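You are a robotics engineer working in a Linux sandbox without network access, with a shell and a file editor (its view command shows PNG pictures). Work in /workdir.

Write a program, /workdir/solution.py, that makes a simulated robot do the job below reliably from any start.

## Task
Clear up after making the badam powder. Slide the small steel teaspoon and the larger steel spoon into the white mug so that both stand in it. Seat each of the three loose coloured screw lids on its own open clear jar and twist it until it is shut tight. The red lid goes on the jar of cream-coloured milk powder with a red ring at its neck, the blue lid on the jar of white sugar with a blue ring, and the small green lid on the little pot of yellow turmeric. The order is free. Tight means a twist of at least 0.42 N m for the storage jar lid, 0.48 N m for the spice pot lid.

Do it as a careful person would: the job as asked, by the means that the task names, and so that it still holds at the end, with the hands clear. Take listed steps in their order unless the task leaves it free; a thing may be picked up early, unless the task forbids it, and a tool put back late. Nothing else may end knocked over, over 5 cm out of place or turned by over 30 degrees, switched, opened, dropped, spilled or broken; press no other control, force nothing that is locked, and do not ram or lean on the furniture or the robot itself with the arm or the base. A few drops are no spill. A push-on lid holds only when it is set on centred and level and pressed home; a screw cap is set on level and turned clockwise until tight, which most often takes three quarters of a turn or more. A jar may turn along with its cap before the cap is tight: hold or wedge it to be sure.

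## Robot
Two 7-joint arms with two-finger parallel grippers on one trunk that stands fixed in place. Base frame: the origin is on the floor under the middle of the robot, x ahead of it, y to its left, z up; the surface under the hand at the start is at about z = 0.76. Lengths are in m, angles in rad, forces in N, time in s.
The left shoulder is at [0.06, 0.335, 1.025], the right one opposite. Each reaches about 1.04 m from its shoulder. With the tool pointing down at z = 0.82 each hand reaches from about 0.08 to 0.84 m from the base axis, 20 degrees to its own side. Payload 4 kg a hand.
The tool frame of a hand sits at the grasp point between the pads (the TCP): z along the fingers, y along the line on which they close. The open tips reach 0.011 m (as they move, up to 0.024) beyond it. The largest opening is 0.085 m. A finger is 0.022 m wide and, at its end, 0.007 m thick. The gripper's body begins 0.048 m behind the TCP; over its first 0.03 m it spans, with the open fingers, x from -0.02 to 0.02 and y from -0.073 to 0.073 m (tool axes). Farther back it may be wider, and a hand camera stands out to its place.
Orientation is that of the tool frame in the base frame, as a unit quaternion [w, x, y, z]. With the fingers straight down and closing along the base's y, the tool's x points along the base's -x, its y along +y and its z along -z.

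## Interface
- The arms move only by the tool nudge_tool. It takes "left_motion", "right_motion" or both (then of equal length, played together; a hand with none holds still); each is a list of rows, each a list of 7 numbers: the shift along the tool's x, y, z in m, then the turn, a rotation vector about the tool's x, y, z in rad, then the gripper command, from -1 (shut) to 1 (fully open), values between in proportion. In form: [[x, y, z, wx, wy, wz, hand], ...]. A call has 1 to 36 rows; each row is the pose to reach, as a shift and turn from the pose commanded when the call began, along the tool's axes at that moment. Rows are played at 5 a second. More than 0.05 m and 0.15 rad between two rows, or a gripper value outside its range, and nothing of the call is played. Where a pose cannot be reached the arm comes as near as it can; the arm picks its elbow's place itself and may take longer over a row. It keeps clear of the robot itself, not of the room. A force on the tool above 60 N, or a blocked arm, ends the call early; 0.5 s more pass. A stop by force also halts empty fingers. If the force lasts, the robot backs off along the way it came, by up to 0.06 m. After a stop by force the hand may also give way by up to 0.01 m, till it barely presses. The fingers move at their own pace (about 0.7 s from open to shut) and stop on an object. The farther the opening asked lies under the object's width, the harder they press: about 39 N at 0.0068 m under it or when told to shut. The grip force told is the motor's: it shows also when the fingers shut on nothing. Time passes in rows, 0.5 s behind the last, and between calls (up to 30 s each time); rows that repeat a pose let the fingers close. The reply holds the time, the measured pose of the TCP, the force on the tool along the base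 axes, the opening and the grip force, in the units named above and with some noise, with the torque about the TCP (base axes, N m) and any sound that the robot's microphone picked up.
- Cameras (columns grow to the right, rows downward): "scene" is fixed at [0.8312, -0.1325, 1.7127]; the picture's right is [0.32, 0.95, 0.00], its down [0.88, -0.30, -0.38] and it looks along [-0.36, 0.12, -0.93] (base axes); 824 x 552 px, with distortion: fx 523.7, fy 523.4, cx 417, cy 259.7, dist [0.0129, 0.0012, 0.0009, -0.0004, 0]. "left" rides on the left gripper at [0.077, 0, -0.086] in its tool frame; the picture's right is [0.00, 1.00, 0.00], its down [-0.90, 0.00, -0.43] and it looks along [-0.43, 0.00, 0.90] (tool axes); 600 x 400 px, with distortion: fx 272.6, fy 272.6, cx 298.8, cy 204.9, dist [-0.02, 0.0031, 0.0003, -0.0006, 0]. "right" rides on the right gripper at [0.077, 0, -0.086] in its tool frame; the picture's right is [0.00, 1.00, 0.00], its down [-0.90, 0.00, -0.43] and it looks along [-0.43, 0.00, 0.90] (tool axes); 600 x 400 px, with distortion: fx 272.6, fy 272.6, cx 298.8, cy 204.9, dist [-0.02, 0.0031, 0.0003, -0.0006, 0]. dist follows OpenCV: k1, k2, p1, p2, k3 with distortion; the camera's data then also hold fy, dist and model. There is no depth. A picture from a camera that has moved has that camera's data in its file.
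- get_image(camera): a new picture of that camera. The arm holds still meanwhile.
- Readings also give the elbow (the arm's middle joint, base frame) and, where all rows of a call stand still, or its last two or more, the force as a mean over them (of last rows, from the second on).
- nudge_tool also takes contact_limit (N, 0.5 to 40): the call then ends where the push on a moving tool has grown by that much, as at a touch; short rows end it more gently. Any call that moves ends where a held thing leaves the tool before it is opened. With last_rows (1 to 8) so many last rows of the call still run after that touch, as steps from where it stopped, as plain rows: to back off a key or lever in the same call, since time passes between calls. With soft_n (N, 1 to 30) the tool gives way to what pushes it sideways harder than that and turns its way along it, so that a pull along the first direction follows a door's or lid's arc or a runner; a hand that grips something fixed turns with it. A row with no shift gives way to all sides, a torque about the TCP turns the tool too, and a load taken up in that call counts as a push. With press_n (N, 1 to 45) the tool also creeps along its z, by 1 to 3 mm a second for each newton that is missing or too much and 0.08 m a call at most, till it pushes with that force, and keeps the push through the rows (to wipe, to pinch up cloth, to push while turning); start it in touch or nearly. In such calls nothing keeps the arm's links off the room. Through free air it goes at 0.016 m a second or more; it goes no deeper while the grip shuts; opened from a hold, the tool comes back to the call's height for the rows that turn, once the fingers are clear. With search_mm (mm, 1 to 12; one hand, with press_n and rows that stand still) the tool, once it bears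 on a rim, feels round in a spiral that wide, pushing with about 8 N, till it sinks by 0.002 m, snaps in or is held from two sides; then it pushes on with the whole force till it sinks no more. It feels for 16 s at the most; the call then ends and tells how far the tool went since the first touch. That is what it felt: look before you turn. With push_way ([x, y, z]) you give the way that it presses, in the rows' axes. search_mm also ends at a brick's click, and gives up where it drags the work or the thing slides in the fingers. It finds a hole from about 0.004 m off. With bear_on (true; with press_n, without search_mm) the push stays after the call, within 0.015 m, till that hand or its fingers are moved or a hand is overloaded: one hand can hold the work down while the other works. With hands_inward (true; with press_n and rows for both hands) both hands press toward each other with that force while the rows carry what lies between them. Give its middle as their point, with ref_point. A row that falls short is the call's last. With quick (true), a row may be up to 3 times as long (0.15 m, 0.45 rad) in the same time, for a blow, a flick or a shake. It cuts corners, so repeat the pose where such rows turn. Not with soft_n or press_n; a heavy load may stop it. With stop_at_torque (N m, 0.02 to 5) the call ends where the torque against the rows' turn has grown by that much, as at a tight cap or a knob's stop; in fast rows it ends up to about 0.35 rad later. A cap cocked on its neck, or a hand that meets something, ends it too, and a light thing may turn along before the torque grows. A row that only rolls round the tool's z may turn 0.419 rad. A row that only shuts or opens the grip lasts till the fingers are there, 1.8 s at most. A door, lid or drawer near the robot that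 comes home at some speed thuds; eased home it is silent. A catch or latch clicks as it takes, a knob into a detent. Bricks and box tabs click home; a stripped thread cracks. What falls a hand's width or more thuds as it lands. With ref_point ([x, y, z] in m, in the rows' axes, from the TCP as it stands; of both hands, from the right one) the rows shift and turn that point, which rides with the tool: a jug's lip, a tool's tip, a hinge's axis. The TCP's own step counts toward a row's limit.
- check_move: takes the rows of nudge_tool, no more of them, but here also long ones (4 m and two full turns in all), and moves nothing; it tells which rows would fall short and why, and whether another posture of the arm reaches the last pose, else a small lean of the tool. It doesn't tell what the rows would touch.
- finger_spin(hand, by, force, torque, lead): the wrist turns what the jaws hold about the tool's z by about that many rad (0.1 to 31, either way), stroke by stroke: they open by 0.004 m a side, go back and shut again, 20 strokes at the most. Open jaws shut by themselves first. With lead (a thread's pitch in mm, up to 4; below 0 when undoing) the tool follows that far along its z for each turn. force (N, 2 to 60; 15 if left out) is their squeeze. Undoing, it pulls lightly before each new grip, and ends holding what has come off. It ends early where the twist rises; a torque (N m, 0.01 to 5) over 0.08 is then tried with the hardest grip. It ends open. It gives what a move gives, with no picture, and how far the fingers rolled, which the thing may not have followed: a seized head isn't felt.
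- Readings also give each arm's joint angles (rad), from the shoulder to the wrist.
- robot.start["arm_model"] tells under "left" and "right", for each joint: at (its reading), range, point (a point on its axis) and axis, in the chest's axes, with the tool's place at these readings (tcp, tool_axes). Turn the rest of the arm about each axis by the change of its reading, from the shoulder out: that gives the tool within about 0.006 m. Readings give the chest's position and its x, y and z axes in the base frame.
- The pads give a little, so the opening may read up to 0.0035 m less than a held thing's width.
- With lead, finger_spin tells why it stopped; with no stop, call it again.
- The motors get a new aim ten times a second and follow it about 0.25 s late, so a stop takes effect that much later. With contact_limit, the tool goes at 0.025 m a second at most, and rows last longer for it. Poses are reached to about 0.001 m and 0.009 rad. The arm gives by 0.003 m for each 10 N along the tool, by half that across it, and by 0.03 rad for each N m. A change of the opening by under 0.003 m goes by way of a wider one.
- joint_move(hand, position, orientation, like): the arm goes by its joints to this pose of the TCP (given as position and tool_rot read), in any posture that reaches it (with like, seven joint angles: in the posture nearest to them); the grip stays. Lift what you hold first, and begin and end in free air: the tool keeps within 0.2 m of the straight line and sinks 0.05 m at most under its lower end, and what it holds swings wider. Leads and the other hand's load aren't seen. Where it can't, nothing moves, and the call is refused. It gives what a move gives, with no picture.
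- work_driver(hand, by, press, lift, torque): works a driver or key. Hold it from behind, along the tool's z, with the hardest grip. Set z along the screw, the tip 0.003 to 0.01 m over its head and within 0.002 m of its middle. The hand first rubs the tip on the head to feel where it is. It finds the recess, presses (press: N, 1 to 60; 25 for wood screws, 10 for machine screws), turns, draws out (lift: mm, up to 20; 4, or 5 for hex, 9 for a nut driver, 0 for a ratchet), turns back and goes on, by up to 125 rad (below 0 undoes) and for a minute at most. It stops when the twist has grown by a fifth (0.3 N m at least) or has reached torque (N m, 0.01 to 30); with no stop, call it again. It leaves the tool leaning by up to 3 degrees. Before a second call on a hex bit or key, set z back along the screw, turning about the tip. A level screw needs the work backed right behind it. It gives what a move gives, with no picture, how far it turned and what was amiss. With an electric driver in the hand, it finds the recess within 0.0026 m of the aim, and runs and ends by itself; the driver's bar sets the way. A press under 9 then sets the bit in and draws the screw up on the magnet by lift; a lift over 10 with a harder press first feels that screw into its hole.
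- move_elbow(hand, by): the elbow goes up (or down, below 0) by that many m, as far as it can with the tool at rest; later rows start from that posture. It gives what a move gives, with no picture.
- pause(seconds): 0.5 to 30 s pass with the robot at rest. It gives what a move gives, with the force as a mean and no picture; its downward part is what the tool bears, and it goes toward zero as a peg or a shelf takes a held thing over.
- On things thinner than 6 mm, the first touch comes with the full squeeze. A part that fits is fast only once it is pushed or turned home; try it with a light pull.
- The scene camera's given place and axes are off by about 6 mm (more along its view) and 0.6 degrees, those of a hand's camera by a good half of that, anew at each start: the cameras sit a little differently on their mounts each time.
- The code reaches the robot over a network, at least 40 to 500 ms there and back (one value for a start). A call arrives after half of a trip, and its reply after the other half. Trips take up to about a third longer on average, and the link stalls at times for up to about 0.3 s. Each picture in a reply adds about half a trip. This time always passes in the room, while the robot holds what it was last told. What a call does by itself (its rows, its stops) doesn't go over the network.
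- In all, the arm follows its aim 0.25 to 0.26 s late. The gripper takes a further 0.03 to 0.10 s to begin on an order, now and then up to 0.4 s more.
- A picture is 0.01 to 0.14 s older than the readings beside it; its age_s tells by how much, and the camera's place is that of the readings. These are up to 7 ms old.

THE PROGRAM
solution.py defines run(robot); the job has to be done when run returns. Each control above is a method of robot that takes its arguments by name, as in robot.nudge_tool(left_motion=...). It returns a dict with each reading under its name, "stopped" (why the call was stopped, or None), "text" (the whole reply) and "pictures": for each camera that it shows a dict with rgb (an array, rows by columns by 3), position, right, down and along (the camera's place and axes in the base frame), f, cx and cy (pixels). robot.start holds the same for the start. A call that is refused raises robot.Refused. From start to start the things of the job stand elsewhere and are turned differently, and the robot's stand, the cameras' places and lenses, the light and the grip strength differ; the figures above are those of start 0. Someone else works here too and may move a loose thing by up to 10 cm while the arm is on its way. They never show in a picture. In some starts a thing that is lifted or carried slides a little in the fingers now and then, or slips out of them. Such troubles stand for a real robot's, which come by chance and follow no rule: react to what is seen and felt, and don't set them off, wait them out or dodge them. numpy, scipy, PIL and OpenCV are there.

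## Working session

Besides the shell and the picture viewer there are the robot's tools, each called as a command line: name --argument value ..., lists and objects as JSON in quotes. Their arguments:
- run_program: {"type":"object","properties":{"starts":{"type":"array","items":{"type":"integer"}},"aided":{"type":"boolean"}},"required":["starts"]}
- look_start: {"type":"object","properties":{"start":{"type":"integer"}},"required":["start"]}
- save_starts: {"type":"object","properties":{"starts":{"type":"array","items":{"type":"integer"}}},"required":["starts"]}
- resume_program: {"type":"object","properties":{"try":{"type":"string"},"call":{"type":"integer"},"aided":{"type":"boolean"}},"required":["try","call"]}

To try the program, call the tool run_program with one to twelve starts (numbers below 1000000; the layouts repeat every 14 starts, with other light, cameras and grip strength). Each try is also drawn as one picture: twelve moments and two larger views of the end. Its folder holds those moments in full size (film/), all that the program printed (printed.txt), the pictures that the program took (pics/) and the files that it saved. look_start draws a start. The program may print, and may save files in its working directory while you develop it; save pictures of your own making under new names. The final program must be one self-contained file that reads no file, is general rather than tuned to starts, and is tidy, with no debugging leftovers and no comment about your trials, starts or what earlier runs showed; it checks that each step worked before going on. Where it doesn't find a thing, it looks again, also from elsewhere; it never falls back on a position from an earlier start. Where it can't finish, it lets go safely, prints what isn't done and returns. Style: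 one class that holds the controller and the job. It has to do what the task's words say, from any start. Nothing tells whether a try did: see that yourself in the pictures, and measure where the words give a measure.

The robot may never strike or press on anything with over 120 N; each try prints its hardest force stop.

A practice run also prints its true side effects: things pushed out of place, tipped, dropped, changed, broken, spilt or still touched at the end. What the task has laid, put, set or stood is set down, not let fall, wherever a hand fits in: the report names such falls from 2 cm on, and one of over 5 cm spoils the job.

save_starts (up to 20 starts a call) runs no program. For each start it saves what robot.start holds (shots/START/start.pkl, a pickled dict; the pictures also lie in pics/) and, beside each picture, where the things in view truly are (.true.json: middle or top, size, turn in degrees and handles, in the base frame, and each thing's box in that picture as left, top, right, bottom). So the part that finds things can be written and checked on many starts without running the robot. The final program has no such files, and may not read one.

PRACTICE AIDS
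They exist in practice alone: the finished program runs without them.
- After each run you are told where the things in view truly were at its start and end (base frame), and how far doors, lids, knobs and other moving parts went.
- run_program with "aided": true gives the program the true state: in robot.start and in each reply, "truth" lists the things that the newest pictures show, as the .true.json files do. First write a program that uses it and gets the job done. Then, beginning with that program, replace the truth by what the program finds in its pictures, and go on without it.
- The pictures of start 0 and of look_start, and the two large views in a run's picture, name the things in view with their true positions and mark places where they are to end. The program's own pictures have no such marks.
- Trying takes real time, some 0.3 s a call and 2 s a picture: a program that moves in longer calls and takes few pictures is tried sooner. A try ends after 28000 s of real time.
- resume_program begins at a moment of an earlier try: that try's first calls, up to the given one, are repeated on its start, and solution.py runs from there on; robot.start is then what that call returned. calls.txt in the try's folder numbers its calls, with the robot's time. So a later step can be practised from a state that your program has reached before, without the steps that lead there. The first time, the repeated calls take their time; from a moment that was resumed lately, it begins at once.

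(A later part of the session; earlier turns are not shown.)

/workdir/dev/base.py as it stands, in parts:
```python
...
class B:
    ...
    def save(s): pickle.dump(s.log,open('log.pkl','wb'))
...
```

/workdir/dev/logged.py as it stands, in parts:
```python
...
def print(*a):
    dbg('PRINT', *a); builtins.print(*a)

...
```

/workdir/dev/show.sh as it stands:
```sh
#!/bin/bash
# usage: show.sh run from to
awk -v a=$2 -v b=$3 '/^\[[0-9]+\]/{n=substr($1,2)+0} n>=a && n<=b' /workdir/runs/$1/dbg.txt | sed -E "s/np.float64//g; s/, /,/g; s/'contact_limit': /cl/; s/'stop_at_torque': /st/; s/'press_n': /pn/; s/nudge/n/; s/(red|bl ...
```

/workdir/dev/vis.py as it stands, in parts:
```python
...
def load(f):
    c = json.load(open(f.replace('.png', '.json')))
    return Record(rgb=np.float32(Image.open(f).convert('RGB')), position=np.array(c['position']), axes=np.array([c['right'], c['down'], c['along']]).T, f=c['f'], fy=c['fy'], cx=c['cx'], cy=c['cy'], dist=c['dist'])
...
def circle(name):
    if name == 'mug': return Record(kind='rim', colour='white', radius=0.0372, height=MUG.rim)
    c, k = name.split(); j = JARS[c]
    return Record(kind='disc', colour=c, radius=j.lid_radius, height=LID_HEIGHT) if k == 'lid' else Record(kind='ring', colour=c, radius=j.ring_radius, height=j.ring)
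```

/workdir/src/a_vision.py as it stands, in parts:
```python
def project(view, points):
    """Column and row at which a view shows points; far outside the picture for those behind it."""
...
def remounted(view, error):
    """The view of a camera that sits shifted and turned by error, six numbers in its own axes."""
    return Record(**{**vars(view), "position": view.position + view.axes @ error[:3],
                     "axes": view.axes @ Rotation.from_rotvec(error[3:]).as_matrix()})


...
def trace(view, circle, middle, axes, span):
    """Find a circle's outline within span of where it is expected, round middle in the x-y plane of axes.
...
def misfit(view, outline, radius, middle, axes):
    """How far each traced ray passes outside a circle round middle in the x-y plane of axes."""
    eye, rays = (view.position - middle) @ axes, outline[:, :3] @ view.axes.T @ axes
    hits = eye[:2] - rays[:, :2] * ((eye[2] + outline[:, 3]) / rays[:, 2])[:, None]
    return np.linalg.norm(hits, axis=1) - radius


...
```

```bash
cd /workdir; dev/show.sh 020_start3 42 210 | grep -v "spot .* err \[" | grep -v picture
```

```text
[42] 87.9 n r p=[ .6208 -.0088 .9172] y=1.89 pi=.23 F=[-.5,.0,.9] T=[-.01,.02,.01] o=.0812 g=24.6 | lid[.62,-.007,.91] y-91 t13 in[ . -. 7.] | jar[.62,.0,.821] y-90 t0
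[43] 89.0 n r p=[ .6239 -.0084 .9159] y=1.89 pi=.23 F=[.5,-.2,-.7] T=[-.01,-.01,.03] o=.0812 g=24.1 | lid[.624,-.007,.909] y-91 t13 in[-. 1. 7.] | jar[.62,.0,.821] y-90 t0
[44] 93.4 n r p=[.6214 .0032 .8938] y=1.89 pi=.01 F=[-.5,-.1,.4] T=[-.04,.0,.01] o=.0812 g=24.5 | lid[.621,.003,.887] y-90 t0 in[-. -. 7.] | jar[.621,.002,.822] y-89 t0
[45] 94.5 n r p=[.6212 .0038 .8889] y=1.89 pi=.01 F=[-.3,.3,1.2] T=[-.02,.02,-.01] o=.0812 g=24.6 {cl3} | lid[.621,.004,.882] y-90 t0 in[ . -. 7.] | jar[.621,.004,.822] y-89 t0 stop
 held [ 1.7 .1 -.3] .061 [.97] top [.6207 .0054 .8892] err [-.3 1.4 -.3]
[47] 95.8 n r p=[.6212 .0039 .8888] y=1.89 pi=.01 F=[-2.1,-1.2,7.0] T=[-.11,.09,-.01] o=.0812 g=24.6 {pn6} | lid[.621,.004,.882] y-90 t0 in[ . -. 7.] | jar[.621,.004,.821] y-89 t0
[48] 99.9 joint l p=[.466 .1321 .9907] y=-.68 pi=.70 F=[.9,.7,.9] T=[.04,-.01,-.01] o=.0854 g=.1 dq=.04 | lid[.621,.004,.882] y-90 t0 | jar[.621,.004,.821] y-89 t0
[49] 102.2 n l p=[.5629 .0532 .8541] y=-.69 pi=1.25 F=[-1.4,.0,-.3] T=[.0,-.05,.01] o=.0854 g=.2 | lid[.621,.004,.882] y-90 t0 | jar[.621,.004,.821] y-89 t0
[50] 103.5 n l p=[.5864 .0335 .8417] y=-.69 pi=1.47 F=[-.4,.4,.3] T=[.02,-.02,.0] o=.0854 g=.1 | lid[.621,.004,.882] y-90 t0 | jar[.621,.004,.821] y-89 t0
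[51] 105.6 n l p=[.6064 .0161 .8415] y=-.69 pi=1.47 F=[-.2,.4,-.4] T=[-.03,.03,.08] o=.0855 g=.4 {cl3} | lid[.622,.003,.882] y-90 t0 | jar[.622,.003,.822] y-90 t0 stop
[52] 107.2 n r p=[.6192 .0044 .889 ] y=1.88 pi=.00 F=[4.2,-2.8,.7] T=[-.07,-.11,-.01] o=.0812 g=25.1 oF=[-3.1,2.0,.5] oT=.02 oo=.0855 | lid[.62,.004,.882] y-90 t0 | jar[.62,.004,.822] y-90 t0
[53] 113.5 n r p=[.6198 .0045 .8871] y=-.81 pi=.02 F=[2.1,-3.5,5.3] T=[-.03,.1,.05] o=.0812 g=24.3 {st.17,pn5} oF=[-1.4,2.8,1.1] oT=-.02 oo=.0855 | lid[.62,.005,.88] y115 t0 | jar[.62,.004,.822] y-91 t0
[54] 114.9 n r p=[.6204 .0041 .8872] y=-.81 pi=.01 F=[-.8,-1.8,5.2] T=[-.19,.1,.03] o=.0812 g=24.9 oF=[-1.4,2.7,-2.2] oT=-.02 oo=.0855 | lid[.62,.004,.88] y115 t0 | jar[.62,.004,.822] y-91 t0
[55] 116.1 n r p=[.6209 .0039 .8872] y=-.81 pi=.01 F=[-2.3,-.6,5.8] T=[-.15,.1,-.01] o=.0812 g=25.0 oF=[-.4,1.8,-1.0] oT=.02 oo=.0855 | lid[.621,.004,.88] y115 t0 | jar[.621,.004,.822] y-91 t0
[56] 117.4 n r p=[.6205 .0036 .8871] y=-.81 pi=.01 F=[-.6,-.1,.5] T=[.03,.0,-.01] o=.0854 g=.1 oF=[-.9,.3,.0] oT=-.02 oo=.0855 | lid[.62,.003,.88] y115 t0 | jar[.62,.004,.822] y-91 t0
[57] 118.4 n r p=[.6229 .0017 .9112] y=-.81 pi=.01 F=[.3,.6,.2] T=[.0,.0,.01] o=.0854 g=.1 oF=[-.3,-.2,-.2] oT=-.04 oo=.0855 | lid[.621,.004,.88] y115 t0 | jar[.621,.004,.822] y-91 t0
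[58] 124.4 n r p=[.6223 .0028 .9117] y=1.89 pi=.03 F=[.1,1.0,.5] T=[.0,.02,.0] o=.0854 g=.0 oF=[.0,.6,.4] oT=.01 oo=.0855 | lid[.621,.004,.88] y115 t0 | jar[.621,.004,.821] y-91 t0
[60] 125.7 n r p=[.6178 .0065 .9032] y=1.89 pi=.01 F=[.6,1.1,.7] T=[.0,-.02,.04] o=.0854 g=.1 oF=[.0,-.3,.1] oT=-.01 oo=.0855 | lid[.621,.004,.88] y115 t0 | jar[.621,.004,.821] y-91 t0
[61] 126.8 n r p=[.6207 .0047 .9067] y=1.89 pi=.00 F=[-.3,.2,.3] T=[-.02,.01,.0] o=.0854 g=.0 oF=[-.6,.5,-1.0] oT=.0 oo=.0855 | lid[.621,.004,.88] y115 t0 | jar[.621,.004,.821] y-91 t0
[62] 128.2 n r p=[.6212 .0037 .8879] y=1.89 pi=.00 F=[.5,-.1,.1] T=[-.01,.01,.02] o=.0854 g=.0 {cl3} oF=[.7,.0,-1.1] oT=-.01 oo=.0855 | lid[.621,.004,.88] y115 t0 | jar[.621,.004,.821] y-91 t0
[63] 129.7 n r p=[.6211 .0034 .8881] y=1.89 pi=-.00 F=[.8,.3,.8] T=[-.01,.02,-.01] o=.0812 g=24.6 oF=[1.5,.7,-1.2] oT=-.01 oo=.0855 | lid[.621,.004,.88] y115 t0 | jar[.621,.004,.821] y-91 t0
[64] 131.2 n r p=[.6191 .0046 .8885] y=1.88 pi=-.01 F=[3.0,-3.6,1.9] T=[-.11,-.13,.01] o=.0812 g=24.4 oF=[-2.9,4.5,1.3] oT=.03 oo=.0855 | lid[.619,.005,.881] y115 t1 | jar[.619,.004,.822] y-91 t1
[65] 135.4 n r p=[.6189 .0054 .8876] y=.23 pi=.00 F=[-.3,-.9,-.9] T=[.05,-.01,-.11] o=.0812 g=24.1 {st.17,pn5} oF=[.4,1.1,.5] oT=.11 oo=.0855 | lid[.619,.006,.88] y20 t1 | jar[.619,.005,.822] y-91 t1 stop
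[66] 136.7 n r p=[.6189 .0054 .8876] y=.23 pi=.00 F=[-.2,.4,.2] T=[-.02,.0,.0] o=.0852 g=.1 oF=[-.6,.6,-1.3] oT=.02 oo=.0855 | lid[.62,.005,.879] y20 t0 | jar[.62,.005,.822] y-91 t0
[67] 137.6 n r p=[.6197 .005 .9164] y=.23 pi=.00 F=[-.3,.3,.0] T=[.01,-.01,-.03] o=.0852 g=.1 oF=[-.1,-.1,-.6] oT=.03 oo=.0855 | lid[.62,.005,.879] y20 t0 | jar[.619,.005,.822] y-91 t0
[68] 14.0 n r p=[.6192 .0052 .9153] y=1.09 pi=.00 F=[-.4,-.3,.0] T=[-.02,.0,.01] o=.0852 g=.1 oF=[.0,-.7,-1.6] oT=.01 oo=.0855 | lid[.62,.005,.879] y20 t0 | jar[.619,.005,.822] y-91 t0
[70] 141.3 n r p=[.6192 .0074 .9067] y=1.09 pi=-.00 F=[.6,-.3,-.6] T=[.0,.02,.01] o=.0852 g=.1 oF=[-.5,-.4,-.1] oT=-.04 oo=.0855 | lid[.62,.005,.879] y20 t0 | jar[.619,.005,.822] y-91 t0
[71] 142.6 n r p=[.6189 .0073 .8873] y=1.09 pi=-.00 F=[.0,.2,-.3] T=[.0,.01,-.03] o=.0852 g=.0 {cl3} oF=[-.9,-.1,-1.3] oT=.07 oo=.0855 | lid[.62,.005,.879] y20 t0 | jar[.619,.005,.822] y-91 t0
[72] 144.1 n r p=[.6195 .0068 .8886] y=1.08 pi=.00 F=[2.3,-.6,1.4] T=[-.13,-.17,-.01] o=.0813 g=24.3 oF=[-1.9,1.0,-.8] oT=.01 oo=.0855 | lid[.619,.005,.879] y20 t0 | jar[.619,.005,.822] y-92 t0
[73] 145.7 n r p=[.6175 .0084 .8886] y=1.08 pi=.00 F=[6.0,-3.9,2.6] T=[-.12,-.17,-.06] o=.0813 g=24.5 oF=[-6.5,3.4,.1] oT=.05 oo=.0855 | lid[.617,.007,.879] y20 t0 | jar[.617,.006,.822] y-92 t1
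[74] 147.0 n r p=[.6161 .009 .8892] y=1.08 pi=.00 F=[9.7,-4.8,2.8] T=[-.16,-.35,-.08] o=.0813 g=24.4 oF=[-7.3,5.2,.3] oT=.01 oo=.0855 | lid[.615,.007,.88] y19 t1 | jar[.616,.007,.822] y-92 t1
[75] 148.2 n r p=[.6156 .009 .8893] y=1.08 pi=.00 F=[1.3,-6.1,3.7] T=[-.21,-.33,-.05] o=.0813 g=24.2 oF=[-8.4,5.0,.7] oT=.02 oo=.0855 | lid[.615,.007,.88] y19 t1 | jar[.616,.007,.822] y-92 t1
[76] 149.8 n r p=[.6151 .0087 .8891] y=.97 pi=.00 F=[1.7,-6.9,4.6] T=[-.27,-.25,.37] o=.0813 g=24.7 oF=[-9.1,5.0,1.5] oT=-.36 oo=.0855 | lid[.614,.007,.88] y13 t1 | jar[.615,.007,.822] y-93 t1
[77] 151.1 n r p=[.6149 .0087 .889 ] y=.90 pi=.00 F=[9.0,-5.4,2.1] T=[-.22,-.22,.51] o=.0813 g=24.9 oF=[-9.7,4.5,-.4] oT=-.52 oo=.0861 | lid[.614,.007,.88] y9 t1 | jar[.615,.007,.822] y-94 t1
[78] 152.3 n r p=[.6149 .009 .889 ] y=.86 pi=-.00 F=[7.9,-6.2,2.7] T=[-.15,-.24,.54] o=.0813 g=24.4 oF=[-8.2,6.2,.2] oT=-.57 oo=.0861 | lid[.614,.008,.88] y7 t1 | jar[.615,.007,.822] y-94 t1
[79] 153.4 n r p=[.6149 .009 .889 ] y=.83 pi=-.00 F=[7.6,-6.8,4.1] T=[-.29,-.22,.65] o=.0813 g=24.5 oF=[-8.0,6.0,-.2] oT=-.54 oo=.0861 | lid[.614,.008,.88] y5 t1 | jar[.614,.007,.822] y-94 t1
[80] 154.6 n r p=[.6155 .0099 .889 ] y=.86 pi=-.00 F=[8.9,-4.7,2.4] T=[-.09,-.27,-.18] o=.0813 g=25.4 oF=[-9.0,6.8,1.0] oT=.13 oo=.0861 | lid[.614,.008,.88] y7 t1 | jar[.615,.008,.822] y-93 t1
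[81] 156.2 n r p=[.6176 .0086 .8885] y=.86 pi=-.00 F=[4.4,-2.3,3.0] T=[.03,-.04,-.2] o=.0813 g=24.4 oF=[-5.1,2.5,.0] oT=.19 oo=.0861 | lid[.616,.007,.879] y7 t0 | jar[.616,.007,.822] y-93 t0
[82] 157.7 n r p=[.6193 .0076 .8885] y=.86 pi=-.00 F=[1.0,.5,2.7] T=[.0,-.05,-.2] o=.0813 g=25.1 oF=[-1.1,-.3,-.7] oT=.2 oo=.0861 | lid[.618,.006,.879] y7 t0 | jar[.618,.006,.821] y-93 t0
[83] 158.5 n l p=[.604 .018 .8413] y=-.69 pi=1.47 F=[-1.6,.4,-.4] T=[.01,.01,.2] o=.0861 g=.3 | lid[.618,.006,.879] y7 t0 | jar[.618,.006,.821] y-93 t0
[84] 16.2 n l p=[.5849 .036 .8418] y=-.69 pi=1.47 F=[.5,.2,-.5] T=[.0,.01,-.04] o=.0853 g=.0 | lid[.618,.005,.879] y7 t0 | jar[.618,.005,.821] y-92 t0
[85] 161.6 n r p=[.6191 .0059 .8884] y=.87 pi=-.00 F=[.0,.2,.2] T=[.0,-.01,.02] o=.0851 g=.1 oF=[.1,.7,-1.1] oT=-.05 oo=.0853 | lid[.618,.005,.879] y8 t0 | jar[.618,.005,.821] y-92 t0
[86] 164.5 n l p=[.4628 .1336 .9902] y=-.69 pi=.70 F=[.8,.6,.8] T=[.01,.03,.01] o=.0853 g=.0 | lid[.618,.005,.879] y8 t0 | jar[.618,.005,.821] y-92 t0
[87] 168.0 joint l p=[.3062 .4512 1.0595] y=-.01 pi=.25 F=[-.5,.2,.6] T=[.0,.0,.01] o=.0853 g=.0 dq=.04 | lid[.618,.005,.879] y8 t0 | jar[.618,.005,.821] y-92 t0
[88] 169.6 n r p=[.6193 .0068 .9261] y=.87 pi=-.00 F=[-.4,.0,-.2] T=[-.01,.0,-.01] o=.0851 g=.1 | lid[.618,.005,.879] y8 t0 | jar[.618,.005,.821] y-92 t0
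=== DONE red
[90] 17.9 n r p=[.6188 .0077 .9667] y=.87 pi=-.00 F=[-.2,.1,.5] T=[-.01,-.01,.04] o=.0851 g=.2 | lid[.618,.005,.879] y8 t0 | jar[.618,.005,.821] y-92 t0
[91] 171.8 n r p=[.6188 .0067 .9892] y=.87 pi=-.00 F=[-.7,.6,-.7] T=[-.01,.02,-.01] o=.0851 g=.1 | lid[.618,.005,.879] y8 t0 | jar[.618,.005,.821] y-92 t0
[92] 176.3 joint r p=[ .3104 -.4528 1.0599] y=-.00 pi=.25 F=[.2,.4,.2] T=[-.04,.01,.01] o=.0851 g=.1 dq=.00 | lid[.618,.005,.879] y8 t0 | jar[.618,.005,.821] y-92 t0
=== jar blue
[94] 185.5 joint l p=[.4801 .3001 .9899] y=1.11 pi=.00 F=[-.5,.2,.1] T=[-.02,.03,.02] o=.0853 g=.0 dq=.01 | lid[.48,.3,.767] y-90 t0 | jar[.63,.2,.821] y-90 t0
[95] 186.9 n l p=[.4802 .2996 .9058] y=1.12 pi=-.00 F=[-.6,-.3,-.2] T=[.01,.0,.02] o=.0853 g=.0 | lid[.48,.3,.767] y-90 t0 | jar[.63,.2,.821] y-90 t0
[97] 188.5 n l p=[.4803 .2997 .8191] y=1.12 pi=-.00 F=[-.4,.6,-.5] T=[.01,.0,.01] o=.0853 g=.2 | lid[.48,.3,.767] y-90 t0 | jar[.63,.2,.821] y-90 t0
 plan {'cost': (.0),'yaw': (1.117),'pitch': (.0),'sweep': (2.7),'gap': (.037)} left
[99] 19.0 n l p=[.4796 .3003 .7936] y=1.12 pi=-.00 F=[-.3,-.5,.3] T=[.01,.0,.01] o=.0853 g=.0 | lid[.48,.3,.767] y-90 t0 | jar[.63,.2,.821] y-90 t0
[100] 191.4 n l p=[.4794 .2997 .7733] y=1.12 pi=-.00 F=[.4,-1.1,-.9] T=[.0,.03,-.02] o=.0853 g=.1 {cl3} | lid[.48,.3,.767] y-90 t0 | jar[.63,.2,.821] y-90 t0
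[101] 193.3 n l p=[.4798 .2996 .7736] y=1.12 pi=-.00 F=[.1,-.8,.8] T=[-.01,.02,-.01] o=.0795 g=24.5 | lid[.48,.3,.768] y-90 t0 | jar[.63,.2,.821] y-90 t0
[102] 195.2 n l p=[.4803 .2993 .9206] y=1.12 pi=-.00 F=[1.0,-.2,-.4] T=[-.02,.01,-.04] o=.0795 g=24.5 | lid[.48,.299,.915] y-90 t0 in[-. -. 6.] | jar[.63,.2,.821] y-90 t0
[103] 196.0 n l p=[.4803 .2992 .92 ] y=1.12 pi=-.00 F=[-.3,-.4,.4] T=[-.01,.01,-.01] o=.0795 g=25.3 | lid[.481,.299,.914] y-90 t0 in[. 1. 6.] | jar[.63,.2,.821] y-90 t0
[104] 198.5 n l p=[.599 .1307 .9222] y=1.12 pi=-.00 F=[.0,-.3,-.5] T=[.01,-.01,-.02] o=.0795 g=25.3 | lid[.599,.131,.916] y-90 t0 in[ . -. 6.] | jar[.63,.2,.821] y-90 t0
 held [-1. -.2 .8] .011 [.93] top [.5984 .1298 .9214] err [-.6 -1.2 -2.1]
[107] 20.3 n l p=[.6266 .1916 .9177] y=1.12 pi=.23 F=[-.5,-.5,.1] T=[-.02,-.01,.01] o=.0795 g=25.3 | lid[.627,.193,.912] y-89 t13 in[ . -. 6.] | jar[.63,.2,.821] y-90 t0
[108] 204.7 n l p=[.6314 .2034 .8949] y=1.12 pi=.01 F=[.8,.3,.0] T=[.02,-.01,.04] o=.0795 g=24.7 | lid[.632,.204,.889] y-90 t1 in[1. . 6.] | jar[.632,.202,.822] y-89 t0
[109] 205.9 n l p=[.6315 .2033 .8882] y=1.12 pi=.01 F=[.2,.4,.4] T=[-.08,.1,.03] o=.0795 g=24.6 {cl3} | lid[.632,.204,.882] y-90 t0 in[1. . 6.] | jar[.632,.204,.822] y-89 t0 stop
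 held [ .8 -.1 .5] .059 [.98] top [.6317 .2041 .8877] err [-.3 .1 -1.8]
[111] 207.2 n l p=[.6318 .2036 .8881] y=1.12 pi=.01 F=[-.5,1.7,5.9] T=[-.14,.22,-.01] o=.0795 g=24.2 {pn6} | lid[.632,.204,.882] y-90 t0 in[. . 6.] | jar[.632,.204,.822] y-89 t0
[112] 213.2 joint r p=[.4862 .0662 .9901] y=.76 pi=.95 F=[-.1,-1.0,-.2] T=[-.04,-.02,.04] o=.0851 g=.1 dq=.00 | lid[.632,.204,.882] y-90 t0 | jar[.632,.204,.822] y-89 t0
[113] 215.3 n r p=[.5771 .1538 .8551] y=.76 pi=1.37 F=[.3,-.3,-.3] T=[.02,-.02,.01] o=.0851 g=.0 | lid[.632,.204,.882] y-90 t0 | jar[.632,.204,.822] y-89 t0
[114] 216.7 n r p=[.5993 .1737 .8417] y=.76 pi=1.47 F=[-.2,.4,-.1] T=[.01,.01,.0] o=.0851 g=.0 | lid[.632,.204,.882] y-90 t0 | jar[.632,.204,.822] y-89 t0
[115] 218.6 n r p=[.6166 .189 .8419] y=.76 pi=1.47 F=[.0,.6,1.1] T=[.02,-.02,-.05] o=.0856 g=.6 {cl3} | lid[.632,.204,.882] y-90 t0 | jar[.632,.204,.822] y-89 t0 stop
[116] 219.9 n l p=[.6302 .2026 .8883] y=1.13 pi=.02 F=[4.4,3.2,.3] T=[.07,-.11,.02] o=.0795 g=24.8 oF=[-3.7,-2.6,1.2] oT=.0 oo=.0856 | lid[.63,.203,.883] y-90 t1 | jar[.631,.204,.822] y-88 t1
[117] 225.9 n l p=[.6311 .2028 .8866] y=-1.57 pi=-.01 F=[3.5,3.6,4.4] T=[.01,-.08,.06] o=.0795 g=24.9 {st.17,pn5} oF=[-2.3,-1.2,-.2] oT=-.06 oo=.0856 | lid[.631,.202,.881] y116 t1 | jar[.632,.203,.822] y-89 t1
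[118] 227.2 n l p=[.6326 .2034 .8862] y=-1.58 pi=.00 F=[-1.0,1.7,5.0] T=[.0,-.17,.04] o=.0795 g=24.8 oF=[.4,-2.6,-.1] oT=-.11 oo=.0856 | lid[.633,.203,.88] y115 t0 | jar[.632,.203,.822] y-89 t0
[119] 228.6 n l p=[.6325 .2035 .8862] y=-1.57 pi=.00 F=[-.5,-.5,.6] T=[-.01,.01,-.01] o=.085 g=.1 oF=[.0,.2,.2] oT=.01 oo=.0856 | lid[.632,.204,.88] y116 t0 | jar[.632,.204,.822] y-88 t0
[120] 229.6 n l p=[.6325 .2017 .9105] y=-1.58 pi=.00 F=[-.6,.5,-.5] T=[-.03,-.01,.0] o=.085 g=.0 oF=[-.2,.5,-1.0] oT=.02 oo=.0856 | lid[.632,.204,.88] y116 t0 | jar[.632,.204,.822] y-88 t0
[121] 235.6 n l p=[.6321 .2027 .9097] y=1.11 pi=-.02 F=[.0,-.6,-.5] T=[.02,.01,.03] o=.085 g=.1 oF=[-.5,.4,-.8] oT=-.02 oo=.0856 | lid[.632,.204,.88] y116 t0 | jar[.632,.204,.822] y-88 t0
[123] 236.8 n l p=[.6291 .2014 .9024] y=1.11 pi=-.01 F=[-.8,.6,.1] T=[-.03,.01,.0] o=.085 g=.1 oF=[-.1,-.8,-.7] oT=-.01 oo=.0856 | lid[.632,.204,.88] y116 t0 | jar[.632,.204,.822] y-88 t0
[124] 238.0 n l p=[.6323 .2041 .9062] y=1.11 pi=-.00 F=[-.1,-.9,1.0] T=[-.05,.01,.0] o=.085 g=.0 oF=[-.6,-.4,-.3] oT=-.03 oo=.0856 | lid[.632,.204,.88] y116 t0 | jar[.632,.204,.822] y-88 t0
[125] 239.3 n l p=[.6319 .2055 .8853] y=1.11 pi=-.00 F=[-.2,-.1,-.4] T=[-.02,.0,.0] o=.085 g=.0 {cl3} oF=[-.2,1.0,-.3] oT=.0 oo=.0856 | lid[.632,.204,.88] y116 t0 | jar[.632,.204,.822] y-88 t0
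[126] 24.8 n l p=[.6315 .2046 .8864] y=1.11 pi=-.00 F=[1.4,-1.3,-.5] T=[.01,-.01,.02] o=.0805 g=24.9 oF=[-2.6,-.1,-.6] oT=.02 oo=.0856 | lid[.631,.204,.88] y116 t0 | jar[.631,.204,.822] y-88 t0
[127] 242.2 n l p=[.6304 .2038 .8868] y=1.12 pi=.01 F=[4.5,2.4,.0] T=[.08,-.17,.01] o=.0805 g=25.0 oF=[-4.3,-1.4,.9] oT=.01 oo=.0856 | lid[.63,.203,.881] y116 t1 | jar[.631,.204,.822] y-88 t1
[128] 246.6 n l p=[.631 .2036 .8855] y=-.49 pi=-.00 F=[1.2,-.3,-.3] T=[.04,.0,-.08] o=.0805 g=24.9 {st.17,pn5} oF=[-1.0,-.1,.7] oT=.06 oo=.0853 | lid[.631,.204,.879] y24 t0 | jar[.631,.204,.822] y-85 t0 stop
[129] 247.4 n l p=[.6308 .2035 .8854] y=-.49 pi=-.00 F=[.2,.3,-.5] T=[.05,-.02,.0] o=.0852 g=.0 oF=[.5,-.7,-.6] oT=-.01 oo=.0853 | lid[.631,.204,.879] y24 t0 | jar[.631,.204,.821] y-85 t0
[130] 248.3 n l p=[.6313 .2032 .9129] y=-.49 pi=-.00 F=[.0,-.3,-.4] T=[.02,-.01,-.01] o=.0852 g=.1 oF=[-.4,.6,.3] oT=-.02 oo=.0853 | lid[.631,.204,.879] y24 t0 | jar[.631,.204,.821] y-85 t0
[131] 25.7 n l p=[.631 .2027 .9133] y=-.61 pi=.00 F=[-.6,.1,.2] T=[.01,.02,.02] o=.0852 g=.1 oF=[.0,-.4,.1] oT=.04 oo=.0853 | lid[.631,.204,.879] y24 t0 | jar[.631,.204,.821] y-85 t0
[133] 252.2 n l p=[.6329 .2007 .9077] y=-.61 pi=.00 F=[.1,.0,-.1] T=[.03,-.02,-.03] o=.0852 g=.0 oF=[-.2,.3,.5] oT=.0 oo=.0853 | lid[.631,.204,.879] y24 t0 | jar[.631,.204,.821] y-85 t0
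[134] 253.5 n l p=[.6332 .2009 .8864] y=-.61 pi=.00 F=[-.2,.1,-.4] T=[.02,.0,-.01] o=.0852 g=.0 {cl3} oF=[.0,-.1,-.3] oT=.0 oo=.0853 | lid[.631,.204,.879] y24 t0 | jar[.631,.204,.821] y-85 t0
[135] 255.0 n l p=[.6332 .2014 .8867] y=-.61 pi=.00 F=[.3,.3,-.3] T=[-.01,.0,.01] o=.0813 g=24.6 oF=[-.8,.3,.2] oT=-.02 oo=.0853 | lid[.631,.203,.879] y23 t0 | jar[.631,.203,.821] y-85 t0
[136] 256.6 n l p=[.6296 .1992 .887 ] y=-.60 pi=.00 F=[4.3,3.5,-.1] T=[.15,-.12,.03] o=.0813 g=24.7 oF=[-4.4,-2.1,.7] oT=-.02 oo=.0858 | lid[.627,.201,.88] y24 t1 | jar[.628,.202,.822] y-84 t1
[137] 258.1 n l p=[.627 .1979 .8876] y=-.60 pi=.01 F=[9.2,7.8,-.1] T=[.29,-.3,.04] o=.0813 g=24.8 oF=[-7.7,-5.7,2.7] oT=-.08 oo=.0858 | lid[.625,.2,.88] y24 t1 | jar[.626,.201,.822] y-84 t1
[138] 259.7 n l p=[.6273 .1972 .8873] y=-.71 pi=.01 F=[8.6,5.5,.0] T=[.24,-.21,.49] o=.0813 g=24.3 oF=[-8.3,-5.7,2.4] oT=-.51 oo=.0858 | lid[.625,.199,.88] y18 t1 | jar[.626,.2,.822] y-85 t1
[139] 26.8 n l p=[.6273 .1971 .8873] y=-.75 pi=.01 F=[7.5,5.4,.8] T=[.28,-.28,.55] o=.0813 g=24.4 oF=[-8.8,-6.4,2.7] oT=-.56 oo=.0858 | lid[.625,.199,.88] y16 t1 | jar[.626,.2,.822] y-85 t1
[140] 262.0 n l p=[.6273 .1969 .8872] y=-.78 pi=.01 F=[8.5,5.2,-.7] T=[.27,-.27,.6] o=.0813 g=24.7 oF=[-8.7,-5.0,2.1] oT=-.6 oo=.0858 | lid[.625,.199,.88] y14 t1 | jar[.626,.2,.822] y-85 t1
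[141] 263.1 n l p=[.6261 .1977 .8875] y=-.76 pi=.01 F=[9.3,7.0,-.3] T=[.23,-.27,-.08] o=.0813 g=24.4 oF=[-9.6,-6.3,2.7] oT=.08 oo=.0858 | lid[.624,.2,.88] y15 t1 | jar[.625,.201,.822] y-84 t1
[142] 264.7 n l p=[.6289 .1987 .8871] y=-.76 pi=.00 F=[3.6,3.0,-.6] T=[.08,-.13,-.01] o=.0813 g=24.5 oF=[-3.8,-3.5,1.1] oT=.05 oo=.0858 | lid[.627,.201,.879] y15 t1 | jar[.627,.201,.822] y-84 t1
[143] 266.1 n l p=[.6311 .2001 .8867] y=-.76 pi=.00 F=[-.7,-.8,.8] T=[-.04,-.01,-.02] o=.0813 g=25.0 oF=[.0,1.3,.1] oT=.03 oo=.0858 | lid[.629,.202,.879] y15 t0 | jar[.629,.202,.822] y-84 t0
[144] 266.8 n r p=[.6153 .189 .8413] y=.76 pi=1.46 F=[1.0,.1,-1.1] T=[-.01,.11,.01] o=.0858 g=.9 | lid[.629,.202,.879] y15 t0 | jar[.629,.202,.822] y-84 t0
[145] 268.4 n r p=[.5979 .1734 .8427] y=.76 pi=1.47 F=[.9,.1,.3] T=[-.01,-.01,.0] o=.0853 g=.1 | lid[.629,.203,.879] y15 t0 | jar[.629,.203,.822] y-84 t0
[146] 269.4 n l p=[.6315 .2006 .8879] y=-.76 pi=.00 F=[-.2,.3,-.4] T=[-.01,.07,-.01] o=.0852 g=.0 oF=[-.3,-.3,-.4] oT=-.03 oo=.0853 | lid[.629,.203,.879] y15 t0 | jar[.629,.203,.821] y-84 t0
[147] 272.1 n r p=[.4849 .0661 .989 ] y=.76 pi=.95 F=[.2,1.1,-1.1] T=[.0,-.02,.01] o=.0853 g=.0 | lid[.629,.203,.879] y15 t0 | jar[.629,.203,.821] y-84 t0
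[148] 277.1 joint r p=[ .3099 -.4526 1.0594] y=.00 pi=.25 F=[.6,.5,-.5] T=[-.01,.01,-.01] o=.0853 g=.1 dq=.02 | lid[.629,.203,.879] y15 t0 | jar[.629,.203,.821] y-84 t0
[149] 278.6 n l p=[.6315 .2003 .9269] y=-.76 pi=.00 F=[.1,-.7,.3] T=[.01,.01,.02] o=.0852 g=.0 | lid[.629,.203,.879] y15 t0 | jar[.629,.203,.821] y-84 t0
=== DONE blue
[151] 279.9 n l p=[.6307 .2014 .9669] y=-.76 pi=.00 F=[.5,-.1,-.6] T=[.03,-.05,.01] o=.0852 g=.1 | lid[.629,.203,.879] y15 t0 | jar[.629,.203,.821] y-84 t0
[152] 28.9 n l p=[.6314 .2007 .9901] y=-.76 pi=.00 F=[-.7,-.8,.2] T=[.0,-.02,-.02] o=.0852 g=.1 | lid[.629,.203,.879] y15 t0 | jar[.629,.203,.821] y-84 t0
[153] 284.3 joint l p=[.3064 .4508 1.0597] y=.00 pi=.25 F=[.4,.4,.4] T=[-.05,-.06,-.02] o=.0852 g=.0 dq=.00 | lid[.629,.203,.879] y15 t0 | jar[.629,.203,.821] y-84 t0
=== jar green
[155] 29.9 joint r p=[ .5003 -.2688 .9903] y=1.70 pi=-.00 F=[-.8,.3,-.1] T=[.02,-.03,-.01] o=.0853 g=.1 dq=.03 | lid[.5,-.27,.767] y-90 t0 | jar[.586,-.149,.804] y-52 t0
[156] 292.2 n r p=[ .4983 -.2698 .9088] y=1.69 pi=-.00 F=[-.9,-.6,-.2] T=[.03,-.01,.0] o=.0853 g=.1 | lid[.5,-.27,.767] y-90 t0 | jar[.586,-.149,.804] y-52 t0
[158] 293.9 n r p=[ .4994 -.2675 .8272] y=1.69 pi=-.00 F=[1.1,-.5,.4] T=[-.01,-.03,-.01] o=.0853 g=.0 | lid[.5,-.27,.767] y-90 t0 | jar[.586,-.149,.804] y-52 t0
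 plan {'cost': (.0),'yaw': (1.691),'pitch': (.0),'sweep': (2.7),'gap': (.044)} right
[160] 295.4 n r p=[ .4987 -.2692 .802 ] y=1.69 pi=-.00 F=[-.1,.3,-.2] T=[-.03,-.01,-.02] o=.0682 g=.0 | lid[.5,-.27,.767] y-90 t0 | jar[.586,-.149,.804] y-52 t0
[161] 296.8 n r p=[ .4992 -.2687 .7806] y=1.69 pi=-.00 F=[.3,.3,-.3] T=[.06,.03,.02] o=.0682 g=.1 {cl3} | lid[.5,-.27,.767] y-90 t0 | jar[.586,-.149,.804] y-52 t0
[162] 298.4 n r p=[ .4991 -.2688 .7812] y=1.69 pi=-.00 F=[.4,.9,.5] T=[.0,.01,-.01] o=.0496 g=25.3 | lid[.499,-.27,.768] y-90 t0 | jar[.586,-.149,.804] y-52 t0
[163] 30.6 n r p=[ .4995 -.2712 .9308] y=1.69 pi=-.00 F=[-.1,-.6,.2] T=[-.01,.0,-.01] o=.0496 g=24.9 | lid[.5,-.272,.917] y-90 t0 in[-1. . 14.] | jar[.586,-.149,.804] y-52 t0
[164] 301.3 n r p=[ .4996 -.2711 .9305] y=1.69 pi=-.00 F=[-.7,.4,.4] T=[.01,-.04,.0] o=.0496 g=25.2 | lid[.5,-.272,.917] y-90 t0 in[-1. . 14.] | jar[.586,-.149,.804] y-52 t0
[165] 303.3 n r p=[ .5929 -.2233 .9305] y=1.69 pi=-.00 F=[.7,.0,.3] T=[.03,.02,-.01] o=.0496 g=24.6 | lid[.593,-.225,.917] y-90 t0 in[-2. -. 14.] | jar[.586,-.149,.804] y-52 t0
 held [-2.3 -.2 7.2] .006 [.99] top [ .593 -.2256 .9233] err [-. -.6 -1.2]
[168] 305.3 n r p=[ .586 -.1601 .888 ] y=1.69 pi=.31 F=[1.0,-.1,.4] T=[.01,-.02,.04] o=.0496 g=25.3 | lid[.586,-.157,.875] y-90 t18 in[-1. . 13.] | jar[.586,-.149,.804] y-52 t0
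[169] 306.5 n r p=[ .588 -.1586 .8869] y=1.69 pi=.31 F=[.5,.3,.5] T=[.01,.01,-.04] o=.0496 g=24.3 | lid[.588,-.156,.874] y-90 t18 in[-1. . 13.] | jar[.586,-.149,.804] y-52 t0
[170] 311.2 n r p=[ .5869 -.142 .8657] y=1.69 pi=.01 F=[-.3,-1.3,.1] T=[.0,.04,.01] o=.0496 g=24.1 | lid[.587,-.143,.852] y-90 t1 in[-1. . 14.] | jar[.586,-.144,.804] y-53 t0
[171] 312.3 n r p=[ .5873 -.142 .8608] y=1.69 pi=.01 F=[-.3,-.1,.2] T=[-.06,.03,.06] o=.0496 g=24.5 {cl3} | lid[.587,-.143,.847] y-90 t1 in[-1. -. 14.] | jar[.587,-.143,.804] y-53 t1 stop
 held [ 3. -.4 5.6] .16 [.93] top [ .5865 -.139 .8553] err [-.5 4. .8]
[173] 313.6 n r p=[ .5871 -.1416 .8606] y=1.69 pi=.01 F=[-1.0,-.3,5.5] T=[-.07,.09,-.01] o=.0496 g=24.9 {pn6} | lid[.587,-.143,.847] y-90 t0 in[-1. -. 14.] | jar[.587,-.143,.804] y-54 t0
[174] 318.9 joint l p=[ .4369 -.0059 .9901] y=-.73 pi=.70 F=[-.5,.4,.7] T=[.01,.0,.01] o=.0852 g=.1 dq=.09 | lid[.588,-.143,.847] y-90 t0 | jar[.588,-.143,.804] y-54 t0
[175] 321.3 n l p=[ .5314 -.0887 .8178] y=-.73 pi=1.19 F=[.6,.1,.4] T=[-.02,-.01,-.03] o=.0685 g=.0 | lid[.588,-.143,.847] y-90 t0 | jar[.588,-.143,.804] y-54 t0
[176] 322.7 n l p=[ .5533 -.1084 .8056] y=-.73 pi=1.42 F=[-.4,.2,.4] T=[.0,.01,.01] o=.0685 g=.1 | lid[.588,-.143,.847] y-90 t0 | jar[.588,-.143,.804] y-54 t0
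[177] 324.6 n l p=[ .5786 -.1331 .8063] y=-.73 pi=1.42 F=[.5,.1,.3] T=[.05,.0,.02] o=.0685 g=.1 {cl3} | lid[.588,-.143,.847] y-90 t0 | jar[.588,-.143,.804] y-54 t0
[178] 326.1 n l p=[ .578 -.1335 .8066] y=-.73 pi=1.42 F=[-1.2,-1.7,2.3] T=[-.11,.03,-.03] o=.0546 g=24.6 | lid[.588,-.143,.847] y-90 t0 | jar[.588,-.143,.804] y-54 t0
[179] 332.1 n r p=[ .5889 -.1428 .8588] y=-1.01 pi=.00 F=[1.2,-1.5,6.0] T=[-.15,.02,.03] o=.0496 g=24.5 {st.17,pn5} oF=[-2.5,-.3,3.1] oT=-.09 oo=.0546 | lid[.588,-.142,.845] y116 t0 | jar[.588,-.142,.804] y-54 t0
[180] 333.5 n r p=[ .5862 -.1422 .8551] y=-1.01 pi=.01 F=[.7,-.7,-.3] T=[.0,-.01,.01] o=.0679 g=.1 oF=[-.5,-1.1,2.8] oT=-.02 oo=.0546 | lid[.59,-.141,.845] y116 t0 | jar[.59,-.141,.804] y-53 t0
[181] 334.4 n r p=[ .5865 -.143 .8827] y=-1.01 pi=.01 F=[-.3,.1,-.3] T=[.04,-.01,.03] o=.0679 g=.0 oF=[-.9,.2,4.2] oT=-.03 oo=.0546 | lid[.59,-.141,.845] y116 t0 | jar[.59,-.141,.804] y-53 t0
[182] 34.4 n r p=[ .5865 -.1429 .8831] y=1.69 pi=.00 F=[-.2,.0,.2] T=[.0,.0,.0] o=.0679 g=.0 oF=[-.2,.0,3.3] oT=-.02 oo=.0546 | lid[.59,-.141,.845] y116 t1 | jar[.59,-.141,.804] y-53 t1
[184] 341.7 n r p=[ .5875 -.1402 .8765] y=1.69 pi=.00 F=[.5,-1.2,.4] T=[.0,-.04,-.03] o=.0679 g=.1 oF=[-1.0,-.6,3.3] oT=.02 oo=.0546 | lid[.59,-.141,.845] y116 t1 | jar[.59,-.141,.804] y-53 t1
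[185] 342.9 n r p=[ .5907 -.1402 .8802] y=1.69 pi=-.00 F=[.2,-.3,.1] T=[-.03,.01,.0] o=.0679 g=.0 oF=[-.7,.0,3.4] oT=.01 oo=.0546 | lid[.59,-.141,.845] y116 t1 | jar[.59,-.141,.804] y-53 t1
[186] 344.2 n r p=[ .5897 -.14 .8597] y=1.69 pi=-.00 F=[-.2,-.4,-.4] T=[-.01,.0,-.04] o=.0679 g=.1 {cl3} oF=[-.9,-.7,3.5] oT=-.02 oo=.0546 | lid[.59,-.141,.845] y116 t1 | jar[.59,-.141,.804] y-53 t1
[187] 345.9 n r p=[ .59 -.1399 .8602] y=1.69 pi=-.00 F=[-.5,-.1,.0] T=[.0,.01,-.01] o=.0494 g=24.5 oF=[.2,.0,2.9] oT=-.06 oo=.0546 | lid[.59,-.141,.845] y116 t1 | jar[.59,-.141,.804] y-53 t1
[188] 35.0 n r p=[ .5911 -.1405 .8591] y=.05 pi=.00 F=[.5,1.0,1.6] T=[.04,-.01,-.18] o=.0494 g=24.9 {st.17,pn5} oF=[-.5,-1.1,2.3] oT=.23 oo=.0546 | lid[.59,-.14,.844] y23 t0 | jar[.59,-.141,.804] y-53 t0 stop
[189] 351.3 n r p=[ .5909 -.1407 .8588] y=.06 pi=.00 F=[-.3,.3,-.2] T=[.01,.01,.0] o=.0679 g=.1 oF=[-.5,.5,1.8] oT=.01 oo=.0546 | lid[.59,-.141,.844] y22 t0 | jar[.59,-.141,.804] y-54 t0
[190] 352.2 n r p=[ .5914 -.1406 .8866] y=.06 pi=.00 F=[.2,.3,-.5] T=[.01,-.01,-.01] o=.0679 g=.1 oF=[.1,.1,1.4] oT=-.03 oo=.0546 | lid[.59,-.141,.844] y22 t0 | jar[.59,-.141,.804] y-54 t0
[191] 355.8 n r p=[ .5912 -.1404 .8867] y=1.05 pi=-.00 F=[.0,-.5,-.1] T=[.05,-.01,-.02] o=.0679 g=.2 oF=[-.3,.1,1.3] oT=-.02 oo=.0546 | lid[.59,-.141,.844] y22 t0 | jar[.59,-.141,.804] y-54 t0
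[193] 357.1 n r p=[ .5908 -.1397 .8794] y=1.05 pi=.00 F=[.0,-1.1,.3] T=[.01,.0,.02] o=.0679 g=.0 oF=[-.4,.1,.9] oT=.0 oo=.0546 | lid[.59,-.141,.844] y22 t0 | jar[.59,-.141,.804] y-54 t0
[194] 358.4 n r p=[ .5903 -.1388 .8597] y=1.05 pi=.00 F=[.4,-.2,.7] T=[.02,.03,.0] o=.0679 g=.0 {cl3} oF=[-.3,-.3,.0] oT=-.02 oo=.0546 | lid[.59,-.141,.844] y22 t0 | jar[.59,-.141,.804] y-54 t0
[195] 359.9 n r p=[ .5908 -.1392 .8601] y=1.05 pi=.00 F=[.4,.0,.6] T=[.03,.01,-.02] o=.05 g=24.9 oF=[-.4,-.4,.5] oT=.01 oo=.0546 | lid[.59,-.141,.844] y22 t1 | jar[.59,-.141,.804] y-54 t1
[196] 361.5 n r p=[ .5907 -.1394 .86 ] y=.94 pi=.00 F=[-.5,-.2,-.1] T=[.01,-.02,.46] o=.05 g=25.0 oF=[-.1,.1,1.3] oT=-.45 oo=.0546 | lid[.59,-.141,.844] y16 t0 | jar[.59,-.141,.804] y-55 t0
[197] 362.9 n r p=[ .5903 -.1398 .8602] y=.88 pi=.00 F=[.0,.4,-.5] T=[.01,.0,.6] o=.05 g=24.5 oF=[-1.1,-1.6,.7] oT=-.56 oo=.0546 | lid[.589,-.141,.844] y12 t0 | jar[.589,-.141,.804] y-55 t0
[198] 364.0 n r p=[ .5905 -.1394 .8602] y=.85 pi=.00 F=[.0,1.0,.9] T=[.06,.0,.6] o=.05 g=24.6 oF=[-.9,-.9,1.5] oT=-.59 oo=.0546 | lid[.589,-.141,.844] y11 t0 | jar[.589,-.141,.804] y-56 t0
[199] 365.2 n r p=[ .5907 -.1394 .86 ] y=.87 pi=.00 F=[-.4,1.5,.0] T=[.04,.01,-.01] o=.05 g=24.4 oF=[-.2,-2.1,-.4] oT=.01 oo=.0546 | lid[.59,-.141,.844] y12 t0 | jar[.59,-.141,.804] y-55 t0
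[200] 366.1 n l p=[ .58 -.1315 .8065] y=-.73 pi=1.42 F=[-.8,.7,-.3] T=[-.01,.01,.0] o=.0684 g=.0 | lid[.589,-.141,.844] y12 t0 | jar[.59,-.141,.804] y-55 t0
[201] 368.3 n l p=[ .5541 -.1087 .8061] y=-.73 pi=1.42 F=[-.2,-.4,.1] T=[.0,.04,.01] o=.0684 g=.1 | lid[.589,-.141,.844] y12 t0 | jar[.59,-.141,.804] y-55 t0
[202] 369.3 n r p=[ .5906 -.1397 .86 ] y=.87 pi=.00 F=[.4,.1,-.1] T=[-.01,-.02,.02] o=.0682 g=.1 oF=[1.0,.7,-.4] oT=-.03 oo=.0684 | lid[.59,-.141,.844] y12 t0 | jar[.59,-.141,.804] y-55 t0
[203] 372.4 n l p=[ .4376 -.0043 .9907] y=-.73 pi=.71 F=[.5,-1.1,1.1] T=[.03,.01,-.03] o=.0684 g=.1 | lid[.59,-.141,.844] y12 t0 | jar[.59,-.141,.804] y-55 t0
[204] 376.5 joint l p=[.3059 .4509 1.06 ] y=-.00 pi=.25 F=[.2,.1,-.4] T=[.0,.02,-.01] o=.0684 g=.0 dq=.01 | lid[.59,-.141,.844] y12 t0 | jar[.59,-.141,.804] y-55 t0
[205] 378.1 n r p=[ .5905 -.1394 .9003] y=.87 pi=.00 F=[-.4,-.2,-.5] T=[.01,.01,.01] o=.0682 g=.1 | lid[.59,-.141,.844] y12 t0 | jar[.59,-.141,.804] y-55 t0
=== DONE green
[207] 379.4 n r p=[ .591 -.1404 .9396] y=.87 pi=.00 F=[-.4,-.2,1.0] T=[.03,.01,.02] o=.0682 g=.2 | lid[.59,-.141,.844] y12 t0 | jar[.59,-.141,.804] y-55 t0
[208] 38.4 n r p=[ .5909 -.1397 .9887] y=.87 pi=.00 F=[.3,-.5,.3] T=[-.01,-.01,.0] o=.0682 g=.0 | lid[.59,-.141,.844] y12 t0 | jar[.59,-.141,.804] y-55 t0
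[209] 384.0 joint r p=[ .3098 -.4529 1.0596] y=-.00 pi=.25 F=[-.7,.3,-.1] T=[.0,.0,.03] o=.0682 g=.0 dq=.01 | lid[.59,-.141,.844] y12 t0 | jar[.59,-.141,.804] y-55 t0
```

```bash
cd /workdir; cat dev/vis.py; ls runs/020_start0/pics | grep png | tr '\n' ' '
```

```text
import sys, json, pickle, time
exec(open('/workdir/src/a_head.py').read()); exec(open('/workdir/src/a_vision.py').read())
from PIL import Image
np.set_printoptions(precision=4, suppress=True, linewidth=200)
def load(f):
    c = json.load(open(f.replace('.png', '.json')))
    return Record(rgb=np.float32(Image.open(f).convert('RGB')), position=np.array(c['position']), axes=np.array([c['right'], c['down'], c['along']]).T, f=c['f'], fy=c['fy'], cx=c['cx'], cy=c['cy'], dist=c['dist'])
def truth(n):
    out = {}; T = []
    for cam in ('scene', 'left', 'right'):
        T += json.load(open(f'/workdir/shots/{n}/pics/000_{cam}.true.json'))['things']
    for t in T:
        nm = {'spice pot': 'green jar', 'spice pot lid': 'green lid', 'spoon': 'spoon', 'teaspoon': 'teaspoon'}.get(t['name'])
        if t['name'] == 'storage jar': nm = 'red jar' if t['centre'][1] < 0.1 else 'blue jar'
        if t['name'] == 'storage jar lid': nm = 'red lid' if t['centre'][1] < 0.1 else 'blue lid'
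        if nm and 'centre' in t: out[nm] = np.r_[t['centre'][:2], np.radians(t['yaw'])]
        if t['name'] == 'mug' and 'top' in t: out['mug'] = np.r_[t['top'][:2], 0]
    return out
def circle(name):
    if name == 'mug': return Record(kind='rim', colour='white', radius=0.0372, height=MUG.rim)
    c, k = name.split(); j = JARS[c]
    return Record(kind='disc', colour=c, radius=j.lid_radius, height=LID_HEIGHT) if k == 'lid' else Record(kind='ring', colour=c, radius=j.ring_radius, height=j.ring)
000_left.png 000_right.png 000_scene.png 005_scene.png 008_left.png 014_left.png 016_left.png 019_left.png 021_left.png 024_left.png 029_right.png 031_right.png 034_right.png 036_right.png 039_right.png 042_scene.png 046_left.png 048_left.png 051_left.png 053_left.png 056_left.png 061_right.png 063_right.png 066_right.png 068_right.png 071_right.png 073_scene.png 077_left.png 079_left.png 087_left.png 088_left.png 094_left.png 109_left.png 122_left.png 135_scene.png 
```

```bash
cd /workdir; cat > dev/replay.py <<'EOF'
"""Helpers: load the pictures of a run with the log's truth and mounts."""
exec(open('/workdir/dev/vis.py').read())
import glob
def pictures(run):
    log = pickle.load(open(f'/workdir/runs/{run}/log.pkl', 'rb'))
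    shots = [e for e in log if e[1] == 'get_image']
    files = sorted(f for f in glob.glob(f'/workdir/runs/{run}/pics/*.png') if '/000_' not in f)
    assert len(files) == len(shots), (len(files), len(shots))
    return {e[0]: (f, e[2]['camera'], e[3]) for e, f in zip(shots, files)}
def overlay(view, circ, middle, axes, span, scale=2):
    img = cv2.resize(np.uint8(view.rgb), None, fx=scale, fy=scale, interpolation=cv2.INTER_CUBIC)
    o = trace(view, circ, middle, axes, span)
    pts = view.position + o[:, :3] @ view.axes.T
    m = misfit(view, o, circ.radius, middle, axes)
    for (u, v), e in zip(np.array(project(view, pts)).T, m):
        cv2.circle(img, (int((u + .5) * scale), int((v + .5) * scale)), 2, (255, 255, 0) if abs(e) < 0.001 else (0, 255, 255), -1)
    return img, m
EOF
cat > /tmp/t.py <<'EOF'
exec(open('/workdir/dev/replay.py').read())
import shutil,os
P='/workdir/runs/020_start0/pics/'
v=remounted(load(P+'122_left.png'),np.array([-1,.3,-.3,6.1,9.2,.5])/1000)
c=Record(kind='disc',colour='blue',radius=.0405,height=.128)
a,m=overlay(v,c,np.array([.681,.204,.8865]),np.eye(3),.004); print((m*1000).round(1))
v=load(P+'031_right.png'); c=circle('red lid')
b,m=overlay(v,c,np.array([.5017,-.1185,.775]),np.eye(3),.004); print((m*1000).round(1))
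Image.fromarray(np.vstack([a[150:750],b[100:700]])).save('/tmp/m.png')
EOF
python3 /tmp/t.py
```

```text
[-0.1  0.  -0.1 -0.1 -0.5 -0.3  0.2 -0.1 -0.2  0.3  0.4  0.6  0.3  0.2  0.2  0.1  0.3  0.4  0.1  0.   0.1  0.   0.   0.   0.1  0.   0.   0.1  0.1  0.1  0.   0.   0.  -0.  -0.  -0.1 -0.1 -0.1 -0.1
 -0.1 -0.2 -0.1 -0.2 -0.3 -0.2 -0.3 -0.3 -0.4 -0.5 -0.5 -0.5 -0.5 -0.6 -0.5 -0.6 -0.6 -0.6 -0.6 -0.6 -0.7 -0.6 -0.7 -0.6 -1.  -1.4 -1.4 -0.6 -0.3 -0.3 -0.3 -0.8 -0.9 -0.8 -1.  -1.2 -1.3 -1.2 -1.2
 -1.3 -1.2 -1.3 -1.3 -1.4 -1.3 -1.2 -1.3 -1.2 -0.9 -1.1 -1.1 -0.7 -1.4 -1.4 -1.3 -1.1 -0.8 -0.6 -0.5 -1.2 -0.8 -0.6 -0.8 -0.6 -0.5 -0.3 -0.2 -0.4  0.  -0.6 -1.3  0.6 -0.4 -0.7 -0.7 -0.2 -0.1 -0.2
  0.1  0.  -0.3]
[-0.2 -0.1  0.1 -1.3 -0.4 -0.3 -0.3 -0.2 -0.3 -0.5 -0.6 -0.9 -1.1 -1.5 -1.1 -1.1 -1.2 -1.2 -1.  -1.1 -1.3 -1.4 -1.5 -1.9 -2.4 -2.8 -2.8 -3.2 -3.1 -3.2 -3.2 -3.1 -3.3 -3.4 -3.7 -3.4 -3.5 -3.8 -3.7
 -3.6 -4.  -3.8 -3.4 -3.5 -3.9 -3.9 -3.6 -3.5 -3.6 -3.5 -3.6 -3.4 -3.3 -3.5 -3.5 -3.2 -3.  -3.3 -2.9 -3.1 -3.3 -3.1 -2.9 -2.8 -1.7 -2.1 -2.3 -2.4 -2.6 -2.2 -2.3 -2.2 -1.8 -2.2 -2.3 -1.6 -2.2 -2.
 -1.5 -1.9 -1.7 -1.3 -1.5 -1.1 -1.1 -0.9 -0.9 -0.9 -0.6 -0.4 -0.2 -0.2 -0.3 -0.2 -0.3 -0.2 -0.1 -0.1 -0.   0.4  0.2  0.1  0.2  0.2  0.2  0.2  0.3  0.2  0.4  0.5  0.5  0.6  0.2  0.4  0.2  0.2 -0.
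 -0.  -0.1 -0.2]
```

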